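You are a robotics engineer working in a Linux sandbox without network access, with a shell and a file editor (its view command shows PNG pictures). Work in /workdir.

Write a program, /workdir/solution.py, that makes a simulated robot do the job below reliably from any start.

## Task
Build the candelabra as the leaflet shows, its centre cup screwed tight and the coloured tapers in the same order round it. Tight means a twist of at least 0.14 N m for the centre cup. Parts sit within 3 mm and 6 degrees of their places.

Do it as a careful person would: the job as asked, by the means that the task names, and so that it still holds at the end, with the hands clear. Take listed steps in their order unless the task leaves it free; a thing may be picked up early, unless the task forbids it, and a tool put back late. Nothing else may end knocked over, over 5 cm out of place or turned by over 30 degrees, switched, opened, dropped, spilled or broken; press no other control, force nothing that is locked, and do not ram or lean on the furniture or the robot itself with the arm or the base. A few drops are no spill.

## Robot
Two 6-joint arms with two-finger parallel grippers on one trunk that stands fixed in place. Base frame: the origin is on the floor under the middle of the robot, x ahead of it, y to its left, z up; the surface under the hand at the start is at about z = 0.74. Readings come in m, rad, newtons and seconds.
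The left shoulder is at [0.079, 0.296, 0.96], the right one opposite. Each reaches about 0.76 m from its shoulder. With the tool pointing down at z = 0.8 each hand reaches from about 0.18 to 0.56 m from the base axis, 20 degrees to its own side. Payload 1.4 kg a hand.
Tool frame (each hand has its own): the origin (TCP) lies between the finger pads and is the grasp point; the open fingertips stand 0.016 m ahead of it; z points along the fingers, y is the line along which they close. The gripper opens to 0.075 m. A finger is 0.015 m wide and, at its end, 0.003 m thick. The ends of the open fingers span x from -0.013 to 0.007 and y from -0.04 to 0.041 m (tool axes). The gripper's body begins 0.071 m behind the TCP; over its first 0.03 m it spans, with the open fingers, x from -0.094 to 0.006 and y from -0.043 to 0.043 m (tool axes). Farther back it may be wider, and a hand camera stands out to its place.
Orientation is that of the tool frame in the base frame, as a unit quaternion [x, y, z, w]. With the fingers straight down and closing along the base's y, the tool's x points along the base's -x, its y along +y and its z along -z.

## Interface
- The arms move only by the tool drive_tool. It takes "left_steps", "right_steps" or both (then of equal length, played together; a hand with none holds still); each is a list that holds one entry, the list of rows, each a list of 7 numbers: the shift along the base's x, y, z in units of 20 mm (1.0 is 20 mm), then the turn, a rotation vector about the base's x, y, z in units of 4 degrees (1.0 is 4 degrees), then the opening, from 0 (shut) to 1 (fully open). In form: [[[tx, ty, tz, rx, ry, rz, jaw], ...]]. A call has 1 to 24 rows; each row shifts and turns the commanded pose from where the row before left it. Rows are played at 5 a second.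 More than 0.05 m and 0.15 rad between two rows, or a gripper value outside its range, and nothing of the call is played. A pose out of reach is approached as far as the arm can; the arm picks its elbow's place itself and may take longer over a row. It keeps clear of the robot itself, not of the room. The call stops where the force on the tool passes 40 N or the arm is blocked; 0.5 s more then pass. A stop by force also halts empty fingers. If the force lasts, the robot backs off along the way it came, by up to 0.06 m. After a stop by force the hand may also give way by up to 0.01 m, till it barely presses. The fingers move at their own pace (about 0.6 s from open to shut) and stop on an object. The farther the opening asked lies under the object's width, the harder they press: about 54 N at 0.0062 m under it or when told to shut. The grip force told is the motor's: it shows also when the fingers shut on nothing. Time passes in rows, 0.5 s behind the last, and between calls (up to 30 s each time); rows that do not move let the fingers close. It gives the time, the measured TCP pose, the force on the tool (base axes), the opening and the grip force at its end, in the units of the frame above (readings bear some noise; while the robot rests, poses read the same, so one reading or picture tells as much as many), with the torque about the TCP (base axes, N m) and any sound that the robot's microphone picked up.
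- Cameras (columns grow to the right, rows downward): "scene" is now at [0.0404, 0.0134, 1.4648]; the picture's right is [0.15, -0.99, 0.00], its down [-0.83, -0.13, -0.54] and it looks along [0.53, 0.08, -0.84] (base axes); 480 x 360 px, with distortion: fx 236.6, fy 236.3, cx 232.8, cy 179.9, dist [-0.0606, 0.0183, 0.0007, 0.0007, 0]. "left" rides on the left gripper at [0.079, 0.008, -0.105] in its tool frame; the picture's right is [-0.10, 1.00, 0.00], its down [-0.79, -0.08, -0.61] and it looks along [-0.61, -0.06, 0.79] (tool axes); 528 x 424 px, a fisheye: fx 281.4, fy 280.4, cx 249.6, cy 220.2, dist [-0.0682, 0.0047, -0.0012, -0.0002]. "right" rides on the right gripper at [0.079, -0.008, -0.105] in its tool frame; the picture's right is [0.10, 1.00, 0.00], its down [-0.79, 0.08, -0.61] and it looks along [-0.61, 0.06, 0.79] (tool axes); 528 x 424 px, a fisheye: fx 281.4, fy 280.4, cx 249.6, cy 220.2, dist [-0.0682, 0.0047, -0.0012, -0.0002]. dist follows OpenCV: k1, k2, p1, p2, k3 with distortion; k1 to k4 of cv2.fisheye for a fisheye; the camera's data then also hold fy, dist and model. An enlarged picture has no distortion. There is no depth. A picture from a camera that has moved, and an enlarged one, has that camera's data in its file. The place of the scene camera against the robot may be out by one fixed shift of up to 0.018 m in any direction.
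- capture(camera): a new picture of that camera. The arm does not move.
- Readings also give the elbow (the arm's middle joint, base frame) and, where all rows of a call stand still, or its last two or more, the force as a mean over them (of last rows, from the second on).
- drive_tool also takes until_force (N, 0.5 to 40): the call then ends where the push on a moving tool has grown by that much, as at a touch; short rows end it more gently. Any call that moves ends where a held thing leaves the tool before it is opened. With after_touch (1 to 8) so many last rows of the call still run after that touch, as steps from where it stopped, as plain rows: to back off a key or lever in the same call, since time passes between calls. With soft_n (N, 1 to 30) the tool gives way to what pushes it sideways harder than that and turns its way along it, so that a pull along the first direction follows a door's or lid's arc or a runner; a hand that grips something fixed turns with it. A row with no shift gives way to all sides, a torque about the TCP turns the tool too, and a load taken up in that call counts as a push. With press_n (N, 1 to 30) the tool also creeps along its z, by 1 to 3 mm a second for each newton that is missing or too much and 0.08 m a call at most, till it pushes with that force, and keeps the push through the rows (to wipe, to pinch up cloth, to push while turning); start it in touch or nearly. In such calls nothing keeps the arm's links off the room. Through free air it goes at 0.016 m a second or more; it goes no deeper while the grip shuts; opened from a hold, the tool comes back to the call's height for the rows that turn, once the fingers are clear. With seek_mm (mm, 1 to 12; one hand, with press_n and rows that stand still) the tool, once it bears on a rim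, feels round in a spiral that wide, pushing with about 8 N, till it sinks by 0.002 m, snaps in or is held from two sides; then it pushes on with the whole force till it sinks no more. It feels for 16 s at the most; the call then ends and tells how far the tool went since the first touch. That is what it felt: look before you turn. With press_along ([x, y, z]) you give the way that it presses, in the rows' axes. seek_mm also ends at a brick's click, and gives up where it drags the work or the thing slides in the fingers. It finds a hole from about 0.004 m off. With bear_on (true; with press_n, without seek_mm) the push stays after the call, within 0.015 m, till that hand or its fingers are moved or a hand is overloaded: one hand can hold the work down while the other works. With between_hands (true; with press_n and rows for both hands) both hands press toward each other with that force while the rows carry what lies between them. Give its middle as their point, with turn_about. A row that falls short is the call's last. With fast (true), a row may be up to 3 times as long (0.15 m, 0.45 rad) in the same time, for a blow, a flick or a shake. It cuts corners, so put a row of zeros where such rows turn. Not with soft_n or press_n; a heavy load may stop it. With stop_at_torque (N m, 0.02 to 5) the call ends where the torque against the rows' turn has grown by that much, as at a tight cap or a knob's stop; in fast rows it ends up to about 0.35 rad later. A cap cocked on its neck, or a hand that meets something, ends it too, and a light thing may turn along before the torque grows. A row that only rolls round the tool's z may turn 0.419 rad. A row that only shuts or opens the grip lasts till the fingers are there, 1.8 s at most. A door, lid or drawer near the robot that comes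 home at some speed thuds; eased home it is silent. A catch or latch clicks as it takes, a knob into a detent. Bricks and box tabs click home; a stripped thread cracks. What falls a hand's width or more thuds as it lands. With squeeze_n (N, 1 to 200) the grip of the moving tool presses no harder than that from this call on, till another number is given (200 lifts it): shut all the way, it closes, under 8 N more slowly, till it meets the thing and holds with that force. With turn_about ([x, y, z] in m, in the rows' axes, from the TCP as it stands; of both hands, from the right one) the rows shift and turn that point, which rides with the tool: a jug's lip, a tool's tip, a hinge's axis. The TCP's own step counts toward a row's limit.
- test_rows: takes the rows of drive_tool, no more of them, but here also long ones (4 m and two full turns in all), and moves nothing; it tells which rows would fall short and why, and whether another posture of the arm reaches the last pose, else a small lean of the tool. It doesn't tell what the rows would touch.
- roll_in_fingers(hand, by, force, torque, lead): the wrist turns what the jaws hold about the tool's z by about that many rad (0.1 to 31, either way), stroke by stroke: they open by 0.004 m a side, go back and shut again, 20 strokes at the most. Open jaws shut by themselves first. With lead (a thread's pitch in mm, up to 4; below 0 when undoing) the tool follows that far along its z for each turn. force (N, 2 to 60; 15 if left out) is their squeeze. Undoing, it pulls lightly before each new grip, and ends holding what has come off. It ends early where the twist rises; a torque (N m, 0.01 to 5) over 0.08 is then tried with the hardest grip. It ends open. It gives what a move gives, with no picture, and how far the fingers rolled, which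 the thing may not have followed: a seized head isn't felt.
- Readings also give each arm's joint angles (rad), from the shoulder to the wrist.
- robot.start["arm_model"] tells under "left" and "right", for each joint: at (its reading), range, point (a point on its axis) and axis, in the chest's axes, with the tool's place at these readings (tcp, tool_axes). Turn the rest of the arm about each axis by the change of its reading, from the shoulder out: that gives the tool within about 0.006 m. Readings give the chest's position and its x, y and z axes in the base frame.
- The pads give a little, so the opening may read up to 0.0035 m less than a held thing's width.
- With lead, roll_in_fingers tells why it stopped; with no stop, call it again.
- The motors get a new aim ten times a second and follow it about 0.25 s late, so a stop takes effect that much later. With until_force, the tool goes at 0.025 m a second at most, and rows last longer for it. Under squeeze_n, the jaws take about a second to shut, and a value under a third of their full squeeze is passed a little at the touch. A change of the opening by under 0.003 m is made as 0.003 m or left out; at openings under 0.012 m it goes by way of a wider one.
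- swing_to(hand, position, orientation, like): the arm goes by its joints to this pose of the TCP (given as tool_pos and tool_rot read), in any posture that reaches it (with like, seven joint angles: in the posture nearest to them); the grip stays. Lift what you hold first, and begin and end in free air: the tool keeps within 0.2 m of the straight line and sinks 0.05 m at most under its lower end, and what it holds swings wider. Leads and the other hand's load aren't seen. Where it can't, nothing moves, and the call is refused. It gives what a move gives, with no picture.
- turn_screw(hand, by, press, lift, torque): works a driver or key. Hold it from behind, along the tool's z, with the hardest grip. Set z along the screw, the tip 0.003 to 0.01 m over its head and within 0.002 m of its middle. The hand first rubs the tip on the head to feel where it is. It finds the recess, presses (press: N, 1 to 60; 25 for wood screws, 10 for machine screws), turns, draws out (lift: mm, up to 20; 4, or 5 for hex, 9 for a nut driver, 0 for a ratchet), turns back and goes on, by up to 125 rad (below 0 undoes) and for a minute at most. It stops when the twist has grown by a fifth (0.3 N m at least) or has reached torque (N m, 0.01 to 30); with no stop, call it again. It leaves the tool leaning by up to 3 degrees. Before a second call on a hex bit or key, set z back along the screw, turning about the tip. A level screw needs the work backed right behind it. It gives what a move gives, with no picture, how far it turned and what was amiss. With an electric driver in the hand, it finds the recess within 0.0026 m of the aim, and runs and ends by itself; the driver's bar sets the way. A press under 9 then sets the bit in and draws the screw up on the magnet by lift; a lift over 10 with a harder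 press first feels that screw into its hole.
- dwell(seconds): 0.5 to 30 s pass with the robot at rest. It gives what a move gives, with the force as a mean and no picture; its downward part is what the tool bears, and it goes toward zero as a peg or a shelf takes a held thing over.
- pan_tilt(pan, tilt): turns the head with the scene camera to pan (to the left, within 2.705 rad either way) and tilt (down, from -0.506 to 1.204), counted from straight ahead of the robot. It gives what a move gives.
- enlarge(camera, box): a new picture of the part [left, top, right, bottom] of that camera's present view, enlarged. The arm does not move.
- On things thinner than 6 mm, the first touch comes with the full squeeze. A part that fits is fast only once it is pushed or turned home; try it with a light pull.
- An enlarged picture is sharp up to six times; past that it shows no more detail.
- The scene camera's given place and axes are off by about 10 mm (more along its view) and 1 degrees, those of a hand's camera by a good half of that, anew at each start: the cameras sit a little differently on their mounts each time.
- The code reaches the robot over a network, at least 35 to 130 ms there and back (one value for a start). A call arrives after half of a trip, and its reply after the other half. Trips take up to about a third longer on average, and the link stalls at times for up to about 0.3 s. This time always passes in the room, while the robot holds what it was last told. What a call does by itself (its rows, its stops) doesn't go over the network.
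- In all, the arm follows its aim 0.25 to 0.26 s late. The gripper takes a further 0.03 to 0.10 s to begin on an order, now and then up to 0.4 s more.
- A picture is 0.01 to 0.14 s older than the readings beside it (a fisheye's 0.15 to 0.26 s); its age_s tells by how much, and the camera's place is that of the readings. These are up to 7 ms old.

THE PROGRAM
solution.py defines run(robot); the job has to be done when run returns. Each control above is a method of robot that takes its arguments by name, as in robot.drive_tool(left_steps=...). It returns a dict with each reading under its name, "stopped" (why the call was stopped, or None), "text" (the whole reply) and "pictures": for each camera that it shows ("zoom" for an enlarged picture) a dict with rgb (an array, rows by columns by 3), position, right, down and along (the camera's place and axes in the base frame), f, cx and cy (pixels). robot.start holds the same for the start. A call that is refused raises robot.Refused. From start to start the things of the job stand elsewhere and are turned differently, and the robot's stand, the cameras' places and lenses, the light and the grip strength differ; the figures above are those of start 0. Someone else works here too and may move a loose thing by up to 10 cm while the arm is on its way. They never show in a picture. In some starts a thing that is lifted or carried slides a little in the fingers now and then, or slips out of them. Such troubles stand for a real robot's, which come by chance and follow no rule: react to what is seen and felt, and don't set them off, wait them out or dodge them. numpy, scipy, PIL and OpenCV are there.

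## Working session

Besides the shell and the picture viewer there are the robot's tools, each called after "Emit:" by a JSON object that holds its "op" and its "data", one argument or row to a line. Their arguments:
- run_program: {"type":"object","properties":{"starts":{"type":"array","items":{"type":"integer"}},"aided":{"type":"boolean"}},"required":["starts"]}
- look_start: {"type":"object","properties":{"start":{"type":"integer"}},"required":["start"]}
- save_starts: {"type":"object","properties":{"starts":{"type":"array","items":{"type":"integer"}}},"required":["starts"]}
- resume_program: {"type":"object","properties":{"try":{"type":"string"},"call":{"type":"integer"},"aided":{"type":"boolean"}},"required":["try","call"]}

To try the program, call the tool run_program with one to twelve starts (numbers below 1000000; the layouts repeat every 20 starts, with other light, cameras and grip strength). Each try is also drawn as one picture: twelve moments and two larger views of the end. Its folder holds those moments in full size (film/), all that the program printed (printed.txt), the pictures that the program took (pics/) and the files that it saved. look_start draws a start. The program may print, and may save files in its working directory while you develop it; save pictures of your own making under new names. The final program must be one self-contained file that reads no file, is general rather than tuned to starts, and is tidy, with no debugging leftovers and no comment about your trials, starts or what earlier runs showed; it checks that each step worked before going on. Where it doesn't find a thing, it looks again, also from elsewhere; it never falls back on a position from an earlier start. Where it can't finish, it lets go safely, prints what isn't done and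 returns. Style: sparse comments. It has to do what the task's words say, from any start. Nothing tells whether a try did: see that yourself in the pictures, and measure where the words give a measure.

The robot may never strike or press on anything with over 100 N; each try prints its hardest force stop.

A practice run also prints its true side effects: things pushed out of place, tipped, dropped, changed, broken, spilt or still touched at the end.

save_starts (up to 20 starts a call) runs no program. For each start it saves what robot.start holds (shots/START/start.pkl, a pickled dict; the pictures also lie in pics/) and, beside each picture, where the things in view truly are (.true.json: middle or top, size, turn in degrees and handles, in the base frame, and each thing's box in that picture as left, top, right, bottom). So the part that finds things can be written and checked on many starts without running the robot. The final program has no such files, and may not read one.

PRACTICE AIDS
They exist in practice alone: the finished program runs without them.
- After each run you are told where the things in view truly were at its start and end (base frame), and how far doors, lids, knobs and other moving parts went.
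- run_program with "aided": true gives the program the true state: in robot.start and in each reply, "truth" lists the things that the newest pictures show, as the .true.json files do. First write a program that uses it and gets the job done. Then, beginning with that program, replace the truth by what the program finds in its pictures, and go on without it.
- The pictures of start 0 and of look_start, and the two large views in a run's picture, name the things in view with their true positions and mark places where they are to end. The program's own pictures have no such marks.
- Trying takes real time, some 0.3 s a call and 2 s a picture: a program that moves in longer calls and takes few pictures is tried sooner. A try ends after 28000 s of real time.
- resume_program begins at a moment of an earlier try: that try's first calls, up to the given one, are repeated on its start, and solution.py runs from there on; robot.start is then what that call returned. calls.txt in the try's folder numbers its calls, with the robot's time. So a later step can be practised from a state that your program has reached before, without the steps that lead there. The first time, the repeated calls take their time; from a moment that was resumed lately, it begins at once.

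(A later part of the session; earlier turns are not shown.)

View /workdir/tmp/a.png

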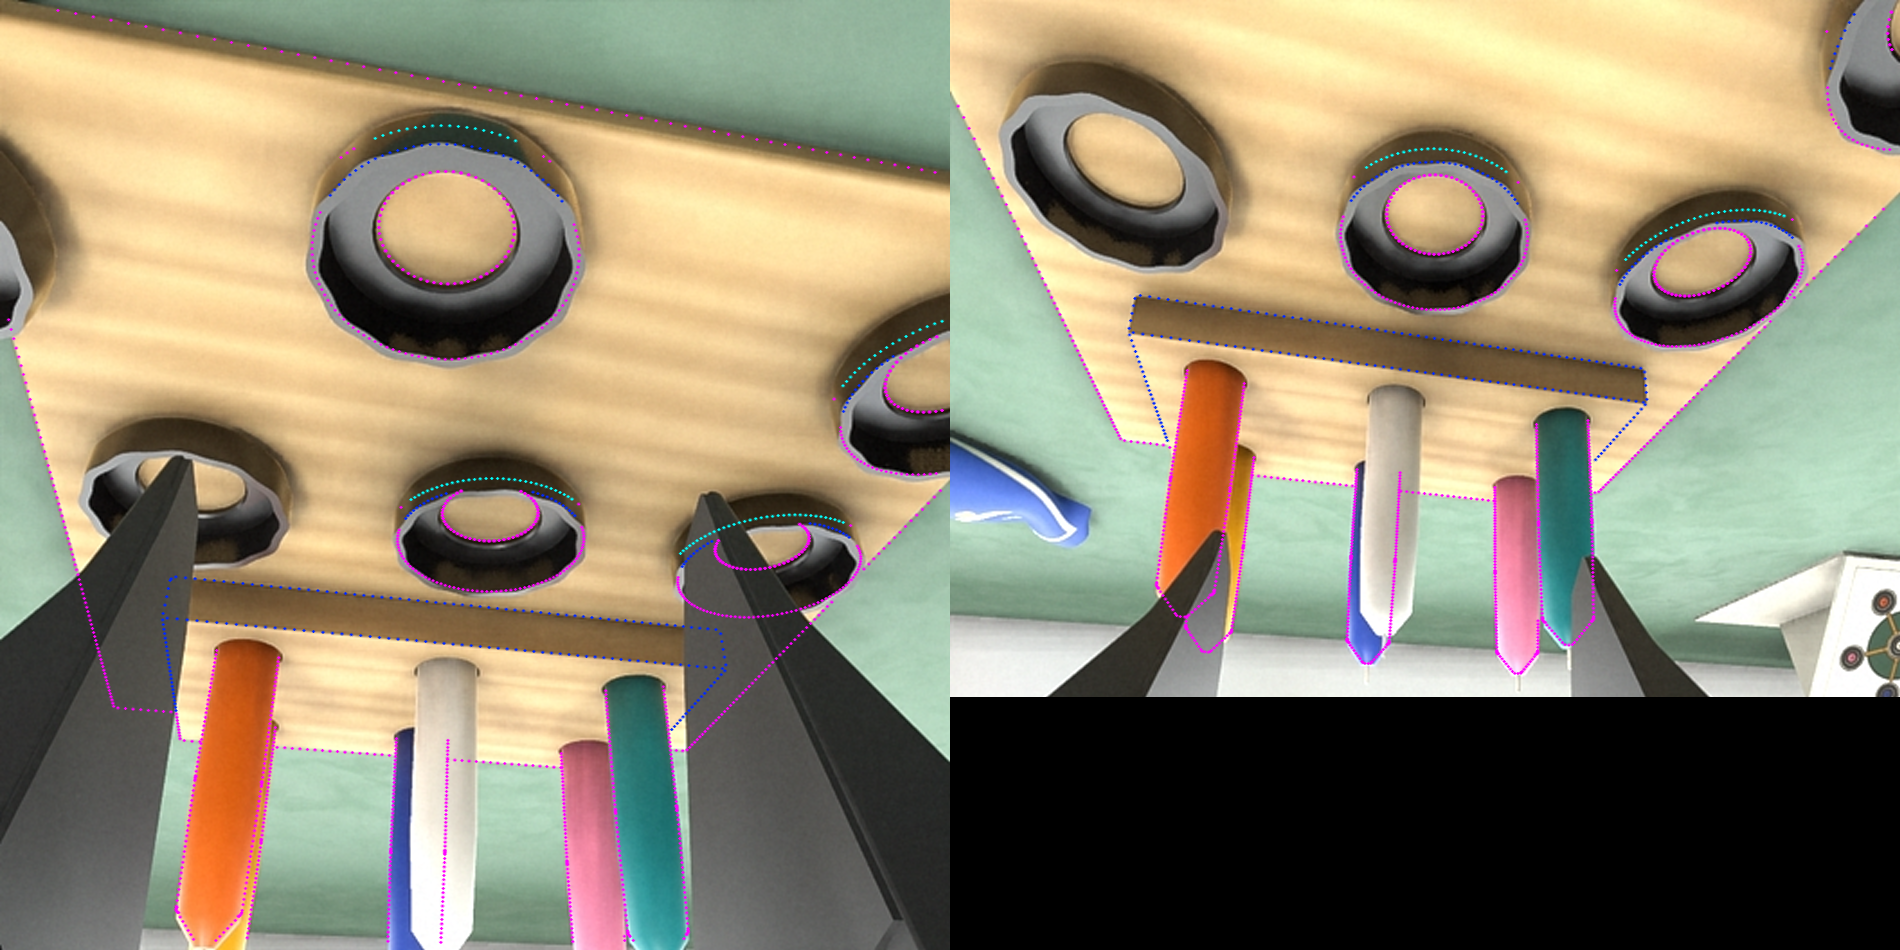

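```bash
cd /workdir && ls && wc -l src/*.py dev/*.py && ls runs
```

```text
dev
pics
runs
shots
solution.py
src
start0
tmp
  172 src/10_geom.py
  179 src/20_shape.py
  307 src/30_fit.py
  123 src/40_parts.py
  248 src/50_hand.py
   97 src/60_room.py
  263 src/70_survey.py
    4 dev/build.py
   14 dev/calib.py
   51 dev/devlib.py
   59 dev/ex_base.py
   14 dev/ex_survey.py
   83 dev/params.py
 1614 total
002_start1
003_start2
004_start2
005_start12
005_start13
005_start14
005_start7
006_start2
007_start10
007_start13
007_start14
007_start16
007_start17
007_start19
007_start2
007_start3
007_start4
007_start5
007_start8
007_start9
```

```bash
cd /workdir && cat src/10_geom.py src/20_shape.py
```

```text
"""Builds the candelabra of the leaflet: arms, centre cup, drip dishes, tapers."""
import functools
import itertools
import math

import cv2
import numpy as np
from scipy.spatial import ConvexHull
from scipy.spatial.transform import Rotation

cv2.setNumThreads(1)

MM = 0.001
DEG = math.pi / 180
TABLE = 0.74
BOARD = TABLE + 8 * MM
EX, EY, UP = np.eye(3)
HANDS = ("left", "right")


class Failed(Exception):
    """A step did not work."""


# ---------------------------------------------------------------- geometry

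def norm(v):
    return float(np.linalg.norm(v))


def unit(v):
    v = np.asarray(v, float)
    return v / (np.linalg.norm(v, axis=-1, keepdims=True) + 1e-12)


def wrap(angle, period=2 * math.pi):
    return (angle + period / 2) % period - period / 2


def bearing(v):
    return math.atan2(v[1], v[0])


def heading(angle):
    return np.array([math.cos(angle), math.sin(angle), 0.0])


def skew(v):
    return np.array([[0, -v[2], v[1]], [v[2], 0, -v[0]], [-v[1], v[0], 0]])


def rot(v):
    return cv2.Rodrigues(np.asarray(v, float))[0]


def log_rot(R):
    axis = np.array([R[2, 1] - R[1, 2], R[0, 2] - R[2, 0], R[1, 0] - R[0, 1]]) / 2
    sine, cosine = norm(axis), (np.trace(R) - 1) / 2
    if cosine < -0.99:
        return Rotation.from_matrix(R).as_rotvec()
    return axis * (math.atan2(sine, cosine) / sine if sine > 1e-9 else 1.0)


def align(a, b):
    """The least rotation that takes direction a to direction b."""
    axis = np.cross(a, b)
    return rot(unit(axis) * math.atan2(norm(axis), np.dot(a, b)))


def pose(R=None, p=(0, 0, 0)):
    T = np.eye(4)
    if R is not None:
        T[:3, :3] = R
    T[:3, 3] = p
    return T


def inv(T):
    return pose(T[:3, :3].T, -T[:3, :3].T @ T[:3, 3])


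def apply(T, points):
    return np.asarray(points, float) @ T[:3, :3].T + T[:3, 3]


def shifted(T, by):
    return pose(T[:3, :3], T[:3, 3] + by)


def nudged(T, step):
    return pose(rot(step[3:]) @ T[:3, :3], T[:3, 3] + step[:3])


def between(A, B):
    """The shift and turn, in base axes, from pose A to pose B."""
    return np.r_[B[:3, 3] - A[:3, 3], log_rot(B[:3, :3] @ A[:3, :3].T)]


def turned_about(T, point, R):
    return pose(R @ T[:3, :3], point + R @ (T[:3, 3] - point))


def tilt_of(T):
    return math.acos(min(1.0, max(-1.0, T[2, 2])))


def tool_axes(yaw, pitch):
    """Fingers down, leaning by pitch toward yaw, closing along a level line."""
    return rot(yaw * UP) @ rot(-pitch * EY) @ np.diag([-1.0, 1.0, -1.0])


class Picture:
    """A picture, and the pose of its camera on the body that carries it."""

    def __init__(self, data, carrier, mount):
        self.rgb = np.asarray(data["rgb"])
        self.height, self.width = self.rgb.shape[:2]
        self.f = np.array([data["f"], data.get("fy", data["f"])])
        self.centre = np.array([data["cx"], data["cy"]])
        self.model, self.dist = data.get("model"), data.get("dist")
        self.carrier, self.mount = carrier, mount
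        self.layers = {}

    @staticmethod
    def stated_pose(data):
        axes = np.array([data["right"], data["down"], data["along"]], float).T
        return pose(Rotation.from_matrix(axes).as_matrix(), data["position"])

    @property
    def T(self):
        return self.carrier.T @ self.mount

    def to_pixels(self, c):
        x = c[..., :2] / np.maximum(c[..., 2:], 1e-3)
        if self.model == "fisheye":
            r = np.hypot(c[..., :1], c[..., 1:2]) + 1e-12
            angle = np.arctan2(r, c[..., 2:])
            x = c[..., :2] / r * angle * (1 + self.dist[0] * angle ** 2 + self.dist[1] * angle ** 4)
        elif self.model:
            r2 = (x ** 2).sum(-1, keepdims=True)
            x = x * (1 + self.dist[0] * r2 + self.dist[1] * r2 ** 2)
        return x * self.f + self.centre

    def project(self, points):
        return self.to_pixels(apply(inv(self.T), points))

    def rays(self, pixels):
        bent = (np.asarray(pixels, float) - self.centre) / self.f
        x = bent
        for _ in range(6 if self.model else 0):
            r2 = (x ** 2).sum(-1, keepdims=True)
            x = bent / (1 + self.dist[0] * r2 + self.dist[1] * r2 ** 2)
        return unit(np.concatenate([x, np.ones_like(x[..., :1])], -1)) @ self.T[:3, :3].T

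    def on_level(self, pixels, z):
        rays, eye = self.rays(pixels), self.T[:3, 3]
        return eye + rays * (z - eye[2]) / np.minimum(rays[..., 2:], -0.05)

    def holds(self, pixels, margin=0):
        return ((pixels >= margin) & (pixels <= np.array([self.width, self.height]) - 1 - margin)).all(-1)

    def smooth(self):
        if "smooth" not in self.layers:
            self.layers["smooth"] = cv2.GaussianBlur(self.rgb.astype(np.float32), (0, 0), 0.7)
        return self.layers["smooth"]


def sample(image, pixels):
    pixels = np.asarray(pixels, np.float32)
    grid = pixels.reshape(len(pixels), -1, 2)
    values = cv2.remap(image, grid, None, cv2.INTER_LINEAR, borderMode=cv2.BORDER_REPLICATE)
    return values.reshape(pixels.shape[:-1] + image.shape[2:])
# ---------------------------------------------------------------- shapes

OUTLINE, CREASE, HOLE, FAINT = range(4)


class Shape:
    """Turned profiles, convex blocks and a bent tube, with the edges they show a camera."""

    def __init__(self, tint=None, spacing=1.5 * MM):
        self.tint, self.spacing = tint, spacing
        self.cones, self.blocks, self.tube, self.pieces = np.zeros((0, 6)), [], None, []
        self.fixed = np.zeros((0, 7))
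        self.solids = []

    def path(self, points, kind, closed=False):
        """An edge; a hole lies to its left."""
        points = np.asarray(points, float)
        points = np.vstack([points, points[:1]]) if closed else points
        along = np.r_[0, np.cumsum(np.linalg.norm(np.diff(points, axis=0), axis=1))]
        count = max(2, int(along[-1] / self.spacing))
        at = (np.arange(count) + 0.5) * along[-1] / count
        i = np.searchsorted(along, at) - 1
        tangents = unit(points[i + 1] - points[i])
        places = points[i] + tangents * (at - along[i])[:, None]
        self.fixed = np.vstack([self.fixed, np.c_[places, tangents, np.full(count, kind)]])
        return self

    def circle(self, r, z, kind, x=0.0, lobes=0, depth=0.0):
        a = np.linspace(0, 2 * math.pi, 192, endpoint=False)
        r = r - depth * np.abs(np.sin(lobes * a / 2))
        return self.path(np.c_[x + r * np.cos(a), r * np.sin(a), np.full(len(a), z)], kind, True)

    def turned(self, profile, x=0.0, creases=(), plain=()):
        """A profile of (radius, height) points in mm; plain ones give no edges."""
        profile = np.array(profile, float) * MM
        a = np.linspace(0, 2 * math.pi, 20, endpoint=False)
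        rings = [np.c_[x + r * np.cos(a), r * np.sin(a), np.full(20, z)] for r, z in profile]
        for i, (r, z) in enumerate(profile):
            if r > 0 and i not in plain:
                self.circle(r, z, CREASE if i in creases else OUTLINE, x)
            if i:
                r0, z0 = profile[i - 1]
                limb = not (i in plain and i - 1 in plain)
                self.cones = np.vstack([self.cones, [x, r0, z0, r, z, limb]])
                if abs(z - z0) > 0.4 * MM:
                    self.pieces.append(np.vstack(rings[i - 1:i + 1]))
        return self

    def block(self, corners, kind=OUTLINE):
        corners = np.asarray(corners, float)
        hull = ConvexHull(corners)
        self.blocks.append(np.unique(hull.equations.round(6), axis=0))
        self.pieces.append(corners)
        for i, face in enumerate(hull.simplices if kind is not None else ()):
            for k, j in enumerate(hull.neighbors[i]):
                if j > i and hull.equations[i, :3] @ hull.equations[j, :3] < 0.97:
                    self.path(corners[np.delete(face, k)], kind)
        return self

    def box(self, low, high, kind=OUTLINE):
        return self.block(np.array(list(itertools.product(*zip(low, high)))) * MM, kind)

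    def bent(self, points, radius):
        self.tube = (np.asarray(points, float), radius)
        cube = unit(np.array([c for c in itertools.product((-1, 0, 1), repeat=3) if any(c)])) * radius
        self.pieces += [np.vstack([a + cube, b + cube]) for a, b in zip(points, points[1:])]
        return self

    def rod(self, a, b, radius):
        """A cylinder, in mm, for others to keep clear of."""
        a, b = np.array(a) * MM, np.array(b) * MM
        self.solids.append((pose(align(UP, unit(b - a)), (a + b) / 2), np.array([0, 0, norm(b - a) / 2]), radius * MM))
        return self

    def slab(self, low, high):
        """A box, in mm, for others to keep clear of."""
        low, high = np.array(low) * MM, np.array(high) * MM
        self.solids.append((pose(None, (low + high) / 2), (high - low) / 2, 0.0))
        return self

    def done(self):
        self.hull = np.vstack(self.pieces)
        self.hull = self.hull[ConvexHull(self.hull).vertices]
        self.middle = (self.hull.min(0) + self.hull.max(0)) / 2
        self.radius = np.linalg.norm(self.hull - self.middle, axis=1).max() * 1.02
        return self

    def edges(self, eye):
        """Rows of place, tangent and kind, for an eye given in the shape's frame."""
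        rows = [self.fixed]
        for x, r0, z0, r1, z1, limb in self.cones:
            if not limb or abs(z1 - z0) < 1.2 * MM:
                continue
            cosine = (r0 + (r1 - r0) * (eye[2] - z0) / (z1 - z0)) / math.hypot(eye[0] - x, eye[1])
            if abs(cosine) >= 1:
                continue
            count = max(1, int(math.hypot(r1 - r0, z1 - z0) / self.spacing))
            share = ((np.arange(count) + 0.5) / count)[:, None]
            for side in (-1, 1):
                out = heading(math.atan2(eye[1], eye[0] - x) + side * math.acos(cosine))
                a, b = x * EX + r0 * out + z0 * UP, x * EX + r1 * out + z1 * UP
                rows.append(np.c_[a + share * (b - a), np.tile(np.r_[unit(b - a), OUTLINE], (count, 1))])
        if self.tube:
            points, radius = self.tube
            steps = np.diff(points, axis=0)
            places = np.vstack([points[:-1] + share * steps for share in (0.17, 0.5, 0.83)])
            tangents = np.tile(unit(steps), (3, 1))
            out = unit(np.cross(tangents, places - eye)) * radius
            rows += [np.c_[places + side * out, tangents, np.full(len(out), OUTLINE)] for side in (-1, 1)]
        return np.vstack(rows)

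    def depth(self, eye, rays):
        """How far each ray from the eye goes till it meets the shape."""
        found = np.full(len(rays), np.inf)
        to_middle = self.middle - eye
        near = to_middle @ to_middle - (rays @ to_middle) ** 2 < self.radius ** 2
        d = rays[near]
        if not len(d):
            return found
        hits = []
        with np.errstate(all="ignore"):
            if len(self.cones):
                x, r0, z0, r1, z1, _ = self.cones.T
                z1 = np.where(abs(z1 - z0) < 1e-5, z0 + 1e-5, z1)
                slope = (r1 - r0) / (z1 - z0)
                r_eye, dz = r0 + slope * (eye[2] - z0), d[:, 2:]
                a = (d[:, :2] ** 2).sum(1, keepdims=True) - (slope * dz) ** 2
                b = d[:, :1] * (eye[0] - x) + d[:, 1:2] * eye[1] - r_eye * slope * dz
                root = np.sqrt(b * b - a * ((eye[0] - x) ** 2 + eye[1] ** 2 - r_eye ** 2))
                for t in ((root - b) / a, (-root - b) / a):
                    z = eye[2] + t * dz
                    hits.append(np.where(((z - z0) * (z - z1) <= 0) & (t > 0), t, np.inf).min(1))
            for planes in self.blocks:
                rate = d @ planes[:, :3].T
                t = -(planes[:, :3] @ eye + planes[:, 3]) / rate
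                enter, leave = np.where(rate < 0, t, 0).max(1), np.where(rate > 0, t, np.inf).min(1)
                hits.append(np.where(enter < leave, enter, np.inf))
            if self.tube:
                points, radius = self.tube
                a, step = points[:-1] - eye, np.diff(points, axis=0)
                da, ds = d @ a.T, d @ step.T
                aa, a_s, ss = (a * a).sum(1), (a * step).sum(1), (step * step).sum(1)
                share = np.clip((da * ds - a_s) / (ss - ds * ds + 1e-12), 0, 1)
                t = da + share * ds
                inside = radius ** 2 - (aa + 2 * share * a_s + share * share * ss - t * t)
                hits.append(np.where(inside > 0, t - np.sqrt(inside), np.inf).min(1))
        found[near] = np.min(hits, axis=0)
        return found


class Body:
    """A thing with a pose in the base frame."""

    def __init__(self, name, shape, T, doubt=None):
        self.name, self.shape, self.T, self.doubt = name, shape, T, doubt
        self.match = 0.0

    @property
    def p(self):
        return self.T[:3, 3]

    def point(self, local):
        return apply(self.T, local)

    def middle(self):
        return self.point(self.shape.middle)


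def skin(pieces, spacing):
    """Points spread over the surfaces of convex pieces."""
    corners, rest = [], []
    for piece in pieces:
        hull = ConvexHull(piece)
        corners.append(piece[hull.vertices])
        a, b = piece[hull.simplices.ravel()], piece[np.roll(hull.simplices, 1, 1).ravel()]
        count = int(np.linalg.norm(a - b, axis=1).max() / spacing) + 2
        rest += [a + share * (b - a) for share in np.linspace(0, 1, count + 1)[1:-1]]
    points = np.vstack(corners + rest)
    return points[np.unique(np.floor(points / spacing), axis=0, return_index=True)[1]]
```

```bash
cd /workdir && cat src/30_fit.py src/40_parts.py
```

```text
# ---------------------------------------------------------------- fitting shapes to pictures

def brass_tint(rgb):
    r, g, b = rgb[..., 0], rgb[..., 1], rgb[..., 2]
    return np.clip(5.0 * ((0.5 * r + 0.5 * np.minimum(g, r) - b) / (r + g + b + 45) - 0.06), 0, 1.3)


def black_tint(rgb):
    high, low = rgb.max(-1), rgb.min(-1)
    return np.clip(1.25 - (high - low) / 45 - high / 350, 0, 1)


def wood_tint(rgb):
    return np.clip(0.4 + 6 * (rgb[..., 0] - rgb[..., 1]) / (rgb.sum(-1) + 45), 0, 1)


def wax_tint(colour):
    wanted = (np.array(colour, np.float32) + 5) / (sum(colour) + 15)

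    def tint(rgb):
        share = (rgb + 5) / (rgb.sum(-1, keepdims=True) + 15)
        return np.clip(1.15 - 5 * np.linalg.norm(share - wanted, axis=-1), 0, 1)
    return tint


def greenish(rgb):
    return (rgb[..., 1] > 1.03 * rgb[..., 0]) & (rgb[..., 1] > 1.05 * rgb[..., 2])


def colour_gain(rgb):
    """What makes the green of the table the same for each camera."""
    green = rgb[greenish(cv2.blur(rgb, (5, 5))) & (rgb[..., 1] > 60)]
    return np.array([112, 145, 119]) / np.median(green, axis=0) if len(green) > 2000 else np.ones(3)


def darkness(rgb):
    return -0.55 * np.log(rgb.sum(-1) + 60)


def slopes_of(picture, tint):
    """Where a tint rises in a picture, at half size, as vectors of length under one."""
    if tint not in picture.layers:
        small = cv2.resize(picture.rgb, None, fx=0.5, fy=0.5, interpolation=cv2.INTER_AREA)
        level = cv2.GaussianBlur(tint(small.astype(np.float32)).astype(np.float32), (0, 0), 1.3)
        field = np.dstack(np.gradient(level)[::-1])
        field /= np.linalg.norm(field, axis=-1, keepdims=True) + 0.035
        field[[0, -1]] = field[:, [0, -1]] = 0
        picture.layers[tint] = field
    return picture.layers[tint]


def peaks_of(score, count, apart):
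    top = np.argwhere(score >= cv2.dilate(score, np.ones((apart, apart), np.uint8)))
    return top[np.argsort(-score[tuple(top.T)])[:count]]


class Tie:
    """What is believed of a body's pose, on its own or relative to another body."""

    def __init__(self, body, spread, on=None, T=None):
        self.body, self.on = body, on
        self.T = T if T is not None else body.T.copy() if on is None else inv(on.T) @ body.T
        spread = np.asarray(spread, float)
        self.weight = np.diag(spread ** -2.0) if spread.ndim == 1 else np.linalg.inv(spread)

    def linear(self):
        """The error in the believed pose's axes, and how it grows with each body's nudge."""
        believed = self.T if self.on is None else self.on.T @ self.T
        back = np.kron(np.eye(2), believed[:3, :3].T)
        slopes = {self.body: back}
        if self.on is not None:
            lever = np.eye(6)
            lever[:3, 3:] = -skew(self.body.p - self.on.p)
            slopes[self.on] = -back @ lever
        return back @ between(believed, self.body.T), slopes


def spread(shift, turn):
    """Standard deviations along and about x, y and z, from mm and degrees."""
    return np.r_[np.ones(3) * shift * MM, np.ones(3) * turn * DEG]


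class Edges:
    """The edges of one body that a picture should show."""

    def __init__(self, picture, body, others, most=420):
        self.picture, self.body = picture, body
        eye = picture.T[:3, 3]
        rows = body.shape.edges(apply(inv(body.T), eye))
        self.local, self.tangent, self.kind = rows[:, :3], rows[:, 3:6], rows[:, 6]
        self.side = np.zeros(len(rows))
        pixels, normals, seen_from = self.view()
        self.keep(picture.holds(pixels, 4) & (seen_from[:, 2] > 0.03))
        self.keep(np.arange(len(self.local)) % (len(self.local) // (3 * most) + 1) == 0)
        pixels, normals, seen_from = self.view()
        distance = np.linalg.norm(seen_from, axis=1)
        close = np.maximum(0.35 * MM * picture.f[0] / distance, 0.5)[:, None]
        probes = pixels + normals * np.array([-close, close, -close - 2.2, close + 2.2])
        rays = picture.rays(probes.reshape(-1, 2))
        bodies = [body] + [b for b in others if b is not body]
        depths = np.array([b.shape.depth(apply(inv(b.T), eye), rays @ b.T[:3, :3]) for b in bodies])
        depths = depths.reshape(len(bodies), 4, -1)
        first = depths.min(0)
        owner = np.where(np.isfinite(first), depths.argmin(0), -1)
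        covered = (owner[2:] > 0) & (first[2:] < distance - 3 * MM)
        visible = (first[:2].max(0) > distance - 1.5 * MM) & ~covered.any(0)
        own = owner == 0
        border = (own[0] != own[1]) & (own[0] == own[2]) & (own[1] == own[3])
        alike = np.array([b.shape.tint is body.shape.tint for b in bodies] + [False])
        against_other = ~alike[np.where(own[2], owner[3], owner[2])]
        self.side = np.where(border & against_other & (self.kind != FAINT), np.where(own[0], -1.0, 1.0), 0.0)
        step = np.abs(np.minimum(first[0], 9) - np.minimum(first[1], 9)) > 8 * MM
        inner = own[2] & own[3] & ((self.kind != OUTLINE) | step)
        self.keep(visible & (border | inner | (self.kind == FAINT)))
        self.keep(np.arange(len(self.local)) % (len(self.local) // most + 1) == 0)
        self.offsets = self.strengths = None

    def keep(self, which):
        self.local, self.tangent = self.local[which], self.tangent[which]
        self.kind, self.side = self.kind[which], self.side[which]

    def view(self):
        to_camera = inv(self.picture.T) @ self.body.T
        c = apply(to_camera, self.local)
        pixels = self.picture.to_pixels(c)
        along = unit(self.picture.to_pixels(c + 1e-4 * self.tangent @ to_camera[:3, :3].T) - pixels)
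        return pixels, np.c_[along[:, 1], -along[:, 0]], c

    def response(self, reach):
        """How much each step across each edge looks like that edge."""
        pixels, normals, _ = self.view()
        steps = np.arange(-reach - 4, reach + 5)
        lines = pixels[:, None] + steps[:, None] * normals[:, None]
        along = np.c_[-normals[:, 1], normals[:, 0]][:, None]
        strips = [sample(self.picture.smooth(), lines + k * along) for k in (-1.2, 1.2)]
        colour = (strips[0] + strips[1]) / 2
        return pixels, normals, self.likeness(colour, self.picture.holds(lines[:, 3:-3], 1))

    def likeness(self, colour, inside):
        change = np.linalg.norm(colour[:, 4:-2] - colour[:, 2:-4], axis=-1)
        strength = change / (change + 22)
        tint = self.body.shape.tint(colour)
        rise = (tint[:, 6:] + tint[:, 5:-1] - tint[:, 1:-5] - tint[:, :-6]) / 2
        fitting = np.where(self.side[:, None] == 0, 0.6, np.clip(0.35 + 2.2 * self.side[:, None] * rise, 0.06, 1))
        light = colour.sum(-1)
        darkens = (light[:, 1:-5] - light[:, 5:-1]) / (light[:, 1:-5] + light[:, 5:-1] + 30)
        fitting = np.where(self.kind[:, None] == HOLE, np.clip(0.2 + 3.5 * darkens, 0.03, 1.2), fitting)
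        return change, strength * fitting * inside

    def search(self, reach):
        """Keeps the three likeliest places of each edge."""
        self.pixels, self.normals, (change, score) = self.response(reach)
        before, at, after = change[:, :-2], change[:, 1:-1], change[:, 2:]
        peaks = np.where((at >= before) & (at > after), score[:, 1:-1], 0)
        fine = np.clip((before - after) / (2 * np.minimum(before - 2 * at + after, -1e-6)), -0.5, 0.5)
        places = np.arange(-reach, reach + 1) + fine
        best = np.argsort(-peaks * np.exp(-0.5 * (places / reach) ** 2), axis=1)[:, :3]
        self.offsets = np.take_along_axis(places, best, 1)
        self.strengths = np.take_along_axis(peaks, best, 1)

    def votes(self, shifts):
        """How well the edges fit the picture under each shift, given in double pixels."""
        pixels, normals, _ = self.view()
        total = np.zeros(shifts.shape[:-1], np.float32)
        for tint, sign in ((self.body.shape.tint, self.side), (darkness, 1.0 * (self.kind == HOLE))):
            used = np.flatnonzero(sign)[::len(sign) // 130 + 1]
            if len(used):
                field = slopes_of(self.picture, tint)
                at = np.rint((pixels[used] - 0.5) / 2).astype(int)[:, None, None] + shifts
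                met = field[np.clip(at[..., 1], 0, len(field) - 1), np.clip(at[..., 0], 0, field.shape[1] - 1)]
                way = (normals[used] * sign[used, None]).astype(np.float32)[:, None, None]
                total += (np.maximum((met * way).sum(-1), 0) ** 2).sum(0) * (len(sign) // 130 + 1)
        return total

    def linear(self, width):
        """Residuals in pixels, their weights, and how they follow a shift of each point."""
        pixels, _, c = self.view()
        gaps = self.offsets - ((pixels - self.pixels) * self.normals).sum(1, keepdims=True)
        odds = self.strengths ** 2 * np.exp(-0.5 * (gaps / width) ** 2)
        total = odds.sum(1) + 1e-12
        weight = total / (total + 0.06)
        nf = self.normals * self.picture.f
        slope = np.c_[nf, -(nf * c[:, :2]).sum(1) / c[:, 2]] / c[:, 2:]
        return (odds * gaps).sum(1) / total, weight, slope @ self.picture.T[:3, :3].T


class Fit:
    """Moves the tied bodies till their edges lie on those in the pictures."""

    def __init__(self, pictures, shown, ties, hiding=()):
        self.pictures, self.shown, self.ties = pictures, list(shown), ties
        self.others = self.shown + [b for b in hiding if b not in self.shown]
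        self.free = list(dict.fromkeys(tie.body for tie in ties))
        self.slot = {b: slice(6 * i, 6 * i + 6) for i, b in enumerate(self.free)}
        self.edges, self.covariance, self.strain = [], None, 0.0

    def trace(self, most=420):
        pairs = [(p, b) for p in self.pictures for b in self.shown if in_sight(p, b)]
        edges = [Edges(p, b, [o for o in self.others if in_sight(p, o)], most) for p, b in pairs]
        self.edges = [e for e in edges if len(e.local) > 3]

    def rows(self, edges, slope):
        J = np.zeros((len(slope), 6 * len(self.free)))
        points = edges.body.point(edges.local)
        for body, sign in ((edges.body, 1), (edges.picture.carrier, -1)):
            if body in self.slot:
                J[:, self.slot[body]] += sign * np.c_[slope, np.cross(points - body.p, slope)]
        return J

    def normal_equations(self, width, noise):
        size = 6 * len(self.free)
        H, g, self.strain = np.zeros((size, size)), np.zeros(size), 0.0
        for tie in self.ties:
            error, slopes = tie.linear()
            J = np.zeros((6, size))
            for body, slope in slopes.items():
                if body in self.slot:
                    J[:, self.slot[body]] = slope
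            H += J.T @ tie.weight @ J
            g -= J.T @ tie.weight @ error
            self.strain += error @ tie.weight @ error
        for edges in self.edges:
            gaps, weight, slope = edges.linear(width)
            J = self.rows(edges, slope)
            weight = weight / (1.3 * noise ** 2 + (0.25 * MM) ** 2 * (slope ** 2).sum(1))
            H += J.T @ (J * weight[:, None])
            g += J.T @ (weight * gaps)
        return H, g

    def descend(self, width, noise):
        for _ in range(3):
            H, g = self.normal_equations(width, noise)
            step = np.linalg.solve(H, g)
            for body in self.free:
                body.T = nudged(body.T, step[self.slot[body]])
        self.covariance = np.linalg.inv(H)

    def refine(self, widths=(5, 3, 1.8, 1.1, 0.8), most=420):
        for i, width in enumerate(widths):
            if i % 2 == 0:
                self.trace(most)
            for edges in self.edges:
                edges.search(int(2.2 * width + 2))
            self.descend(width, width)
        self.grade()
        return self

    def poses(self):
        return [b.T.copy() for b in self.free]

    def restore(self, poses):
        for body, T in zip(self.free, poses):
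            body.T = T.copy()

    def merit(self):
        return self.match - 0.002 * self.strain

    def seek(self, picture, group, reach, tries=3):
        """Looks for a group of bodies up to reach pixels from where they are believed to be."""
        self.trace(260)
        wanted = [e for e in self.edges if e.picture is picture and e.body in group]
        if not wanted:
            return self
        steps = np.arange(-int(reach / 2), int(reach / 2) + 1)
        shifts = np.dstack(np.meshgrid(steps, steps))
        score = sum(e.votes(shifts) for e in wanted) * np.exp(-0.9 * (shifts ** 2).sum(-1) / reach ** 2)
        peaks = peaks_of(score.astype(np.float32), tries, 7)
        peaks = [k for k in peaks if score[tuple(k)] >= 0.72 * score[tuple(peaks[0])]]
        start, results = self.poses(), []
        for peak in peaks:
            self.restore(start)
            self.edges = wanted
            for edges in wanted:
                edges.pixels, edges.normals, _ = edges.view()
                edges.offsets = edges.normals @ (2.0 * shifts[tuple(peak)])[:, None]
                edges.strengths = np.full(edges.offsets.shape, 1.0)
            self.descend(reach, 8)
            self.refine((5, 3, 1.6), 200)
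            results.append((self.merit(), self.poses()))
        self.restore(max(results, key=lambda r: r[0])[1])
        return self

    def grade(self):
        """Gives each body the share of its edges that were found in place."""
        self.found, self.sought = dict.fromkeys(self.shown, 0.0), dict.fromkeys(self.shown, 0)
        for edges in self.edges:
            self.found[edges.body] += edges.linear(1.0)[1].sum()
            self.sought[edges.body] += len(edges.local)
        for body in self.shown:
            body.match = self.found[body] / (self.sought[body] + 5)
        self.match = sum(self.found.values()) / (sum(self.sought.values()) + 5)

    def spread_of(self, body, on=None):
        """The covariance of a body's pose in its own axes, alone or relative to another."""
        J = np.zeros((6, 6 * len(self.free)))
        for b, slope in Tie(body, np.ones(6), on).linear()[1].items():
            if b in self.slot:
                J[:, self.slot[b]] = slope
        return J @ self.covariance @ J.T


def in_sight(picture, body):
    c = apply(inv(picture.T), body.middle())
    if c[2] < 0.02:
        return c[2] > -body.shape.radius and norm(c) < 2 * body.shape.radius
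    size = 1.3 * picture.f[0] * body.shape.radius * norm(c) / c[2] ** 2
    return bool(picture.holds(picture.to_pixels(c), -size))
# ---------------------------------------------------------------- the parts (sizes in mm)

WAX = {"white": (195, 198, 180), "blue": (40, 60, 133), "pink": (185, 105, 128),
       "orange": (189, 85, 17), "yellow": (196, 139, 8), "teal": (26, 111, 106)}
HUB_TOP, SOCKET_OUT, SOCKET_HALF, STUD_TOP = 87.6, 20.0, 5.0, 108.1
TENON, BLOCK_TOP, ARM_LENGTH = 20.0, 9.7, 88.5
ARM_CUP_TOP, CENTRE_CUP_TOP, CUP_WALL, CUP_DEPTH = 45.1, 60.0, 19.4, 18.0
DISH_HEIGHT, DISH_RADIUS, TAPER_RADIUS = 12.5, 27.5, 10.3


def with_cup(shape, lower, top, x=0.0):
    """Adds a flanged candle cup on top of the lower profile."""
    flange, count = top - CUP_WALL, len(lower)
    profile = [(17.9, flange - 3.7), (18.4, flange - 3.3), (18.4, flange), (14.2, flange), (13.45, top - 0.6),
               (12.85, top), (11.3, top), (10.8, top - 0.5), (10.8, top - CUP_DEPTH), (0, top - CUP_DEPTH)]
    shape.turned(lower + profile, x * MM, plain=[count + i for i in (3, 6, 7, 8)])
    shape.circle(10.8 * MM, (top - 0.4) * MM, HOLE, x * MM)
    return shape.rod((x, 0, flange), (x, 0, top), 14).rod((x, 0, flange - 6), (x, 0, flange), 18.4)


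def arm_shape():
    shape = Shape(brass_tint)
    levels = ((4.65, 0), (4.65, 1 - TENON), (3.65, -TENON))
    shape.block(np.array([(a * w, b * w, z) for a in (-1, 1) for b in (-1, 1) for w, z in levels]) * MM)
    shape.box((-4.3, -4.68, 0), (16, 4.68, BLOCK_TOP))
    bends = [(14, 5.45), (22, 4.3), (30, 3.3), (39, 0.9), (49, -2.4), (59, -5.3), (68, -5.8), (76, -3.4),
             (82.7, 1.2), (86.7, 8), (89, 18)]
    tube = np.array([(x, 0, z) for x, z in bends])
    shape.bent(tube * MM, 3.53 * MM)
    for a, b in ((0, 2), (2, 6), (6, 8), (8, 10)):
        shape.rod(tube[a], tube[b], 4.3)
    shape.slab((-4.7, -4.7, 0), (16, 4.7, BLOCK_TOP)).slab((-4.7, -4.7, -TENON), (4.7, 4.7, 0))
    return with_cup(shape, [(0, 17), (5, 17)], ARM_CUP_TOP, ARM_LENGTH).done()


def centre_cup_shape():
    shape = Shape(brass_tint).rod((0, 0, 0), (0, 0, 11), 26).rod((0, 0, 11), (0, 0, 35), 8.5)
    return with_cup(shape, [(0, 0), (26, 0), (26, 8.2), (8.3, 14), (8.3, 32)], CENTRE_CUP_TOP).done()


def foot_shape():
    shape = Shape(brass_tint)
    shape.turned([(26, 24.4), (25, 24.9), (10, 34.4), (10, 40), (14, 50), (14, 63.7), (32.1, 63.7),
                  (32.1, HUB_TOP), (9, HUB_TOP), (9, 98.1), (3.4, 98.1), (3.4, STUD_TOP - 0.7), (2.7, STUD_TOP),
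                  (0, STUD_TOP)], creases=(7, 9), plain=(1, 2, 3, 4, 5, 8, 10))
    square = np.array([(1, 1, 0), (-1, 1, 0), (-1, -1, 0), (1, -1, 0)]) * SOCKET_HALF * MM
    for k in range(5):
        shape.path(apply(socket_pose(k), square), HOLE, True)
    shape.circle(72 * MM, 24.5 * MM, FAINT)
    for low, high, radius in ((0, 25, 75), (25, 64, 20), (64, HUB_TOP, 32.3), (HUB_TOP, 98, 9), (98, STUD_TOP, 3.5)):
        shape.rod((0, 0, low), (0, 0, high), radius)
    return shape.done()


def socket_pose(k):
    return pose(rot(k * 72 * DEG * UP)) @ pose(None, np.array([SOCKET_OUT, 0, HUB_TOP]) * MM)


def dish_shape():
    shape = Shape(black_tint)
    shape.turned([(14.5, 0), (26.3, 0), (27.2, DISH_HEIGHT), (25, DISH_HEIGHT), (24.3, 2), (14.5, 2), (14.5, 0)],
                 creases=(2,), plain=(3, 4, 6))
    shape.circle(25 * MM, DISH_HEIGHT * MM, HOLE)
    return shape.rod((0, 0, 0), (0, 0, DISH_HEIGHT), DISH_RADIUS).done()


def taper_shape(colour):
    shape = Shape(wax_tint(colour))
    shape.turned([(0, 0), (9.3, 0), (TAPER_RADIUS, 1.5), (10.1, 58.5), (9.2, 97), (1.7, 106.4), (0, 106.4)])
    return shape.rod((0, 0, 0), (0, 0, 102), TAPER_RADIUS).rod((0, 0, 102), (0, 0, 116), 3).done()


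def board_shape(half, low, high):
    """A board with a block on it that holds parts."""
    shape = Shape(wood_tint, 3 * MM).box((-half[0], -half[1], 0), (*half, 8)).box(low, high, CREASE)
    shape.half = np.array(half) * MM
    return shape.slab(low, high).done()


# Sections of a finger: z, the two x, the inner face, the outer face at each x.
FINGER = np.array([(16, 4.6, -5.6, 0.2, 2.9, 0.8), (4, 6.8, -14.5, -0.2, 3.3, 3.4), (-10, 6.2, -26.5, 0.2, 6.8, 5.5),
                   (-25, 6.6, -37.9, 0.7, 10.8, 11), (-42, 6.4, -51.1, 1.2, 19, 19.5),
                   (-58, 7, -88, 3.4, 22.5, 24), (-71, 5.5, -92.3, 3.4, 23.4, 23)])


def finger_sections(width, side):
    return np.array([[(x, side * (width / 2 + y), z) for x, y in ((x0, inner), (x0, out0), (x1, out1), (x1, inner))]
                     for z, x0, x1, inner, out0, out1 in FINGER]) * MM


@functools.lru_cache(None)
def gripper_shape(width):
    shape = Shape(black_tint, 2 * MM)
    for side in (-1, 1):
        sections = finger_sections(width, side)
        shape.path(sections[0], OUTLINE, True)
        for a, b in zip(sections, sections[1:]):
            shape.block(np.vstack([a, b]), None)
            for k in range(4):
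                shape.path([a[k], b[k]], OUTLINE)
    shape.box((-94, -43, -101), (6, 43, -71), None)
    shape.turned([(0, -101), (32, -101), (32, -290), (0, -290)], -44 * MM, plain=range(4))
    return shape.slab((-94, -62, -101), (6, 62, 16)).slab((-130, -45, -290), (92, 45, -90)).done()


@functools.lru_cache(None)
def gripper_skin(width):
    """Groups of points that stand for the gripper when it keeps clear of things."""
    groups = []
    for side in (-1, 1):
        sections = finger_sections(width, side)
        pieces = [np.vstack(pair) for pair in zip(sections, sections[1:])]
        groups += [np.vstack([sections[0], skin(pieces[:3], 7 * MM)]), skin(pieces[3:], 15 * MM)]
    boxes = [((-94, -45, -101), (6, 45, -71)), ((-125, -40, -290), (-10, 40, -200)), ((-80, -34, -200), (-10, 34, -101)),
             ((-12, -16, -125), (66, 16, -105)), ((62, -25, -125), (97, 25, -88))]
    corners = [np.array(list(itertools.product(*zip(low, high)))) * MM for low, high in boxes]
    return groups + [skin([c], size * MM) for c, size in zip(corners, (18, 35, 25, 18, 16))]


ARM, CENTRE_CUP, FOOT, DISH = arm_shape(), centre_cup_shape(), foot_shape(), dish_shape()
TAPERS = {name: taper_shape(colour) for name, colour in WAX.items()}
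RACK = board_shape((132.4, 108.2), (-124.5, -35.5, 8), (124.5, -5.7, 29.7))
TRAY = board_shape((142.5, 123.8), (34.4, -94.4, 8), (134.2, 94.4, 23.3))
```

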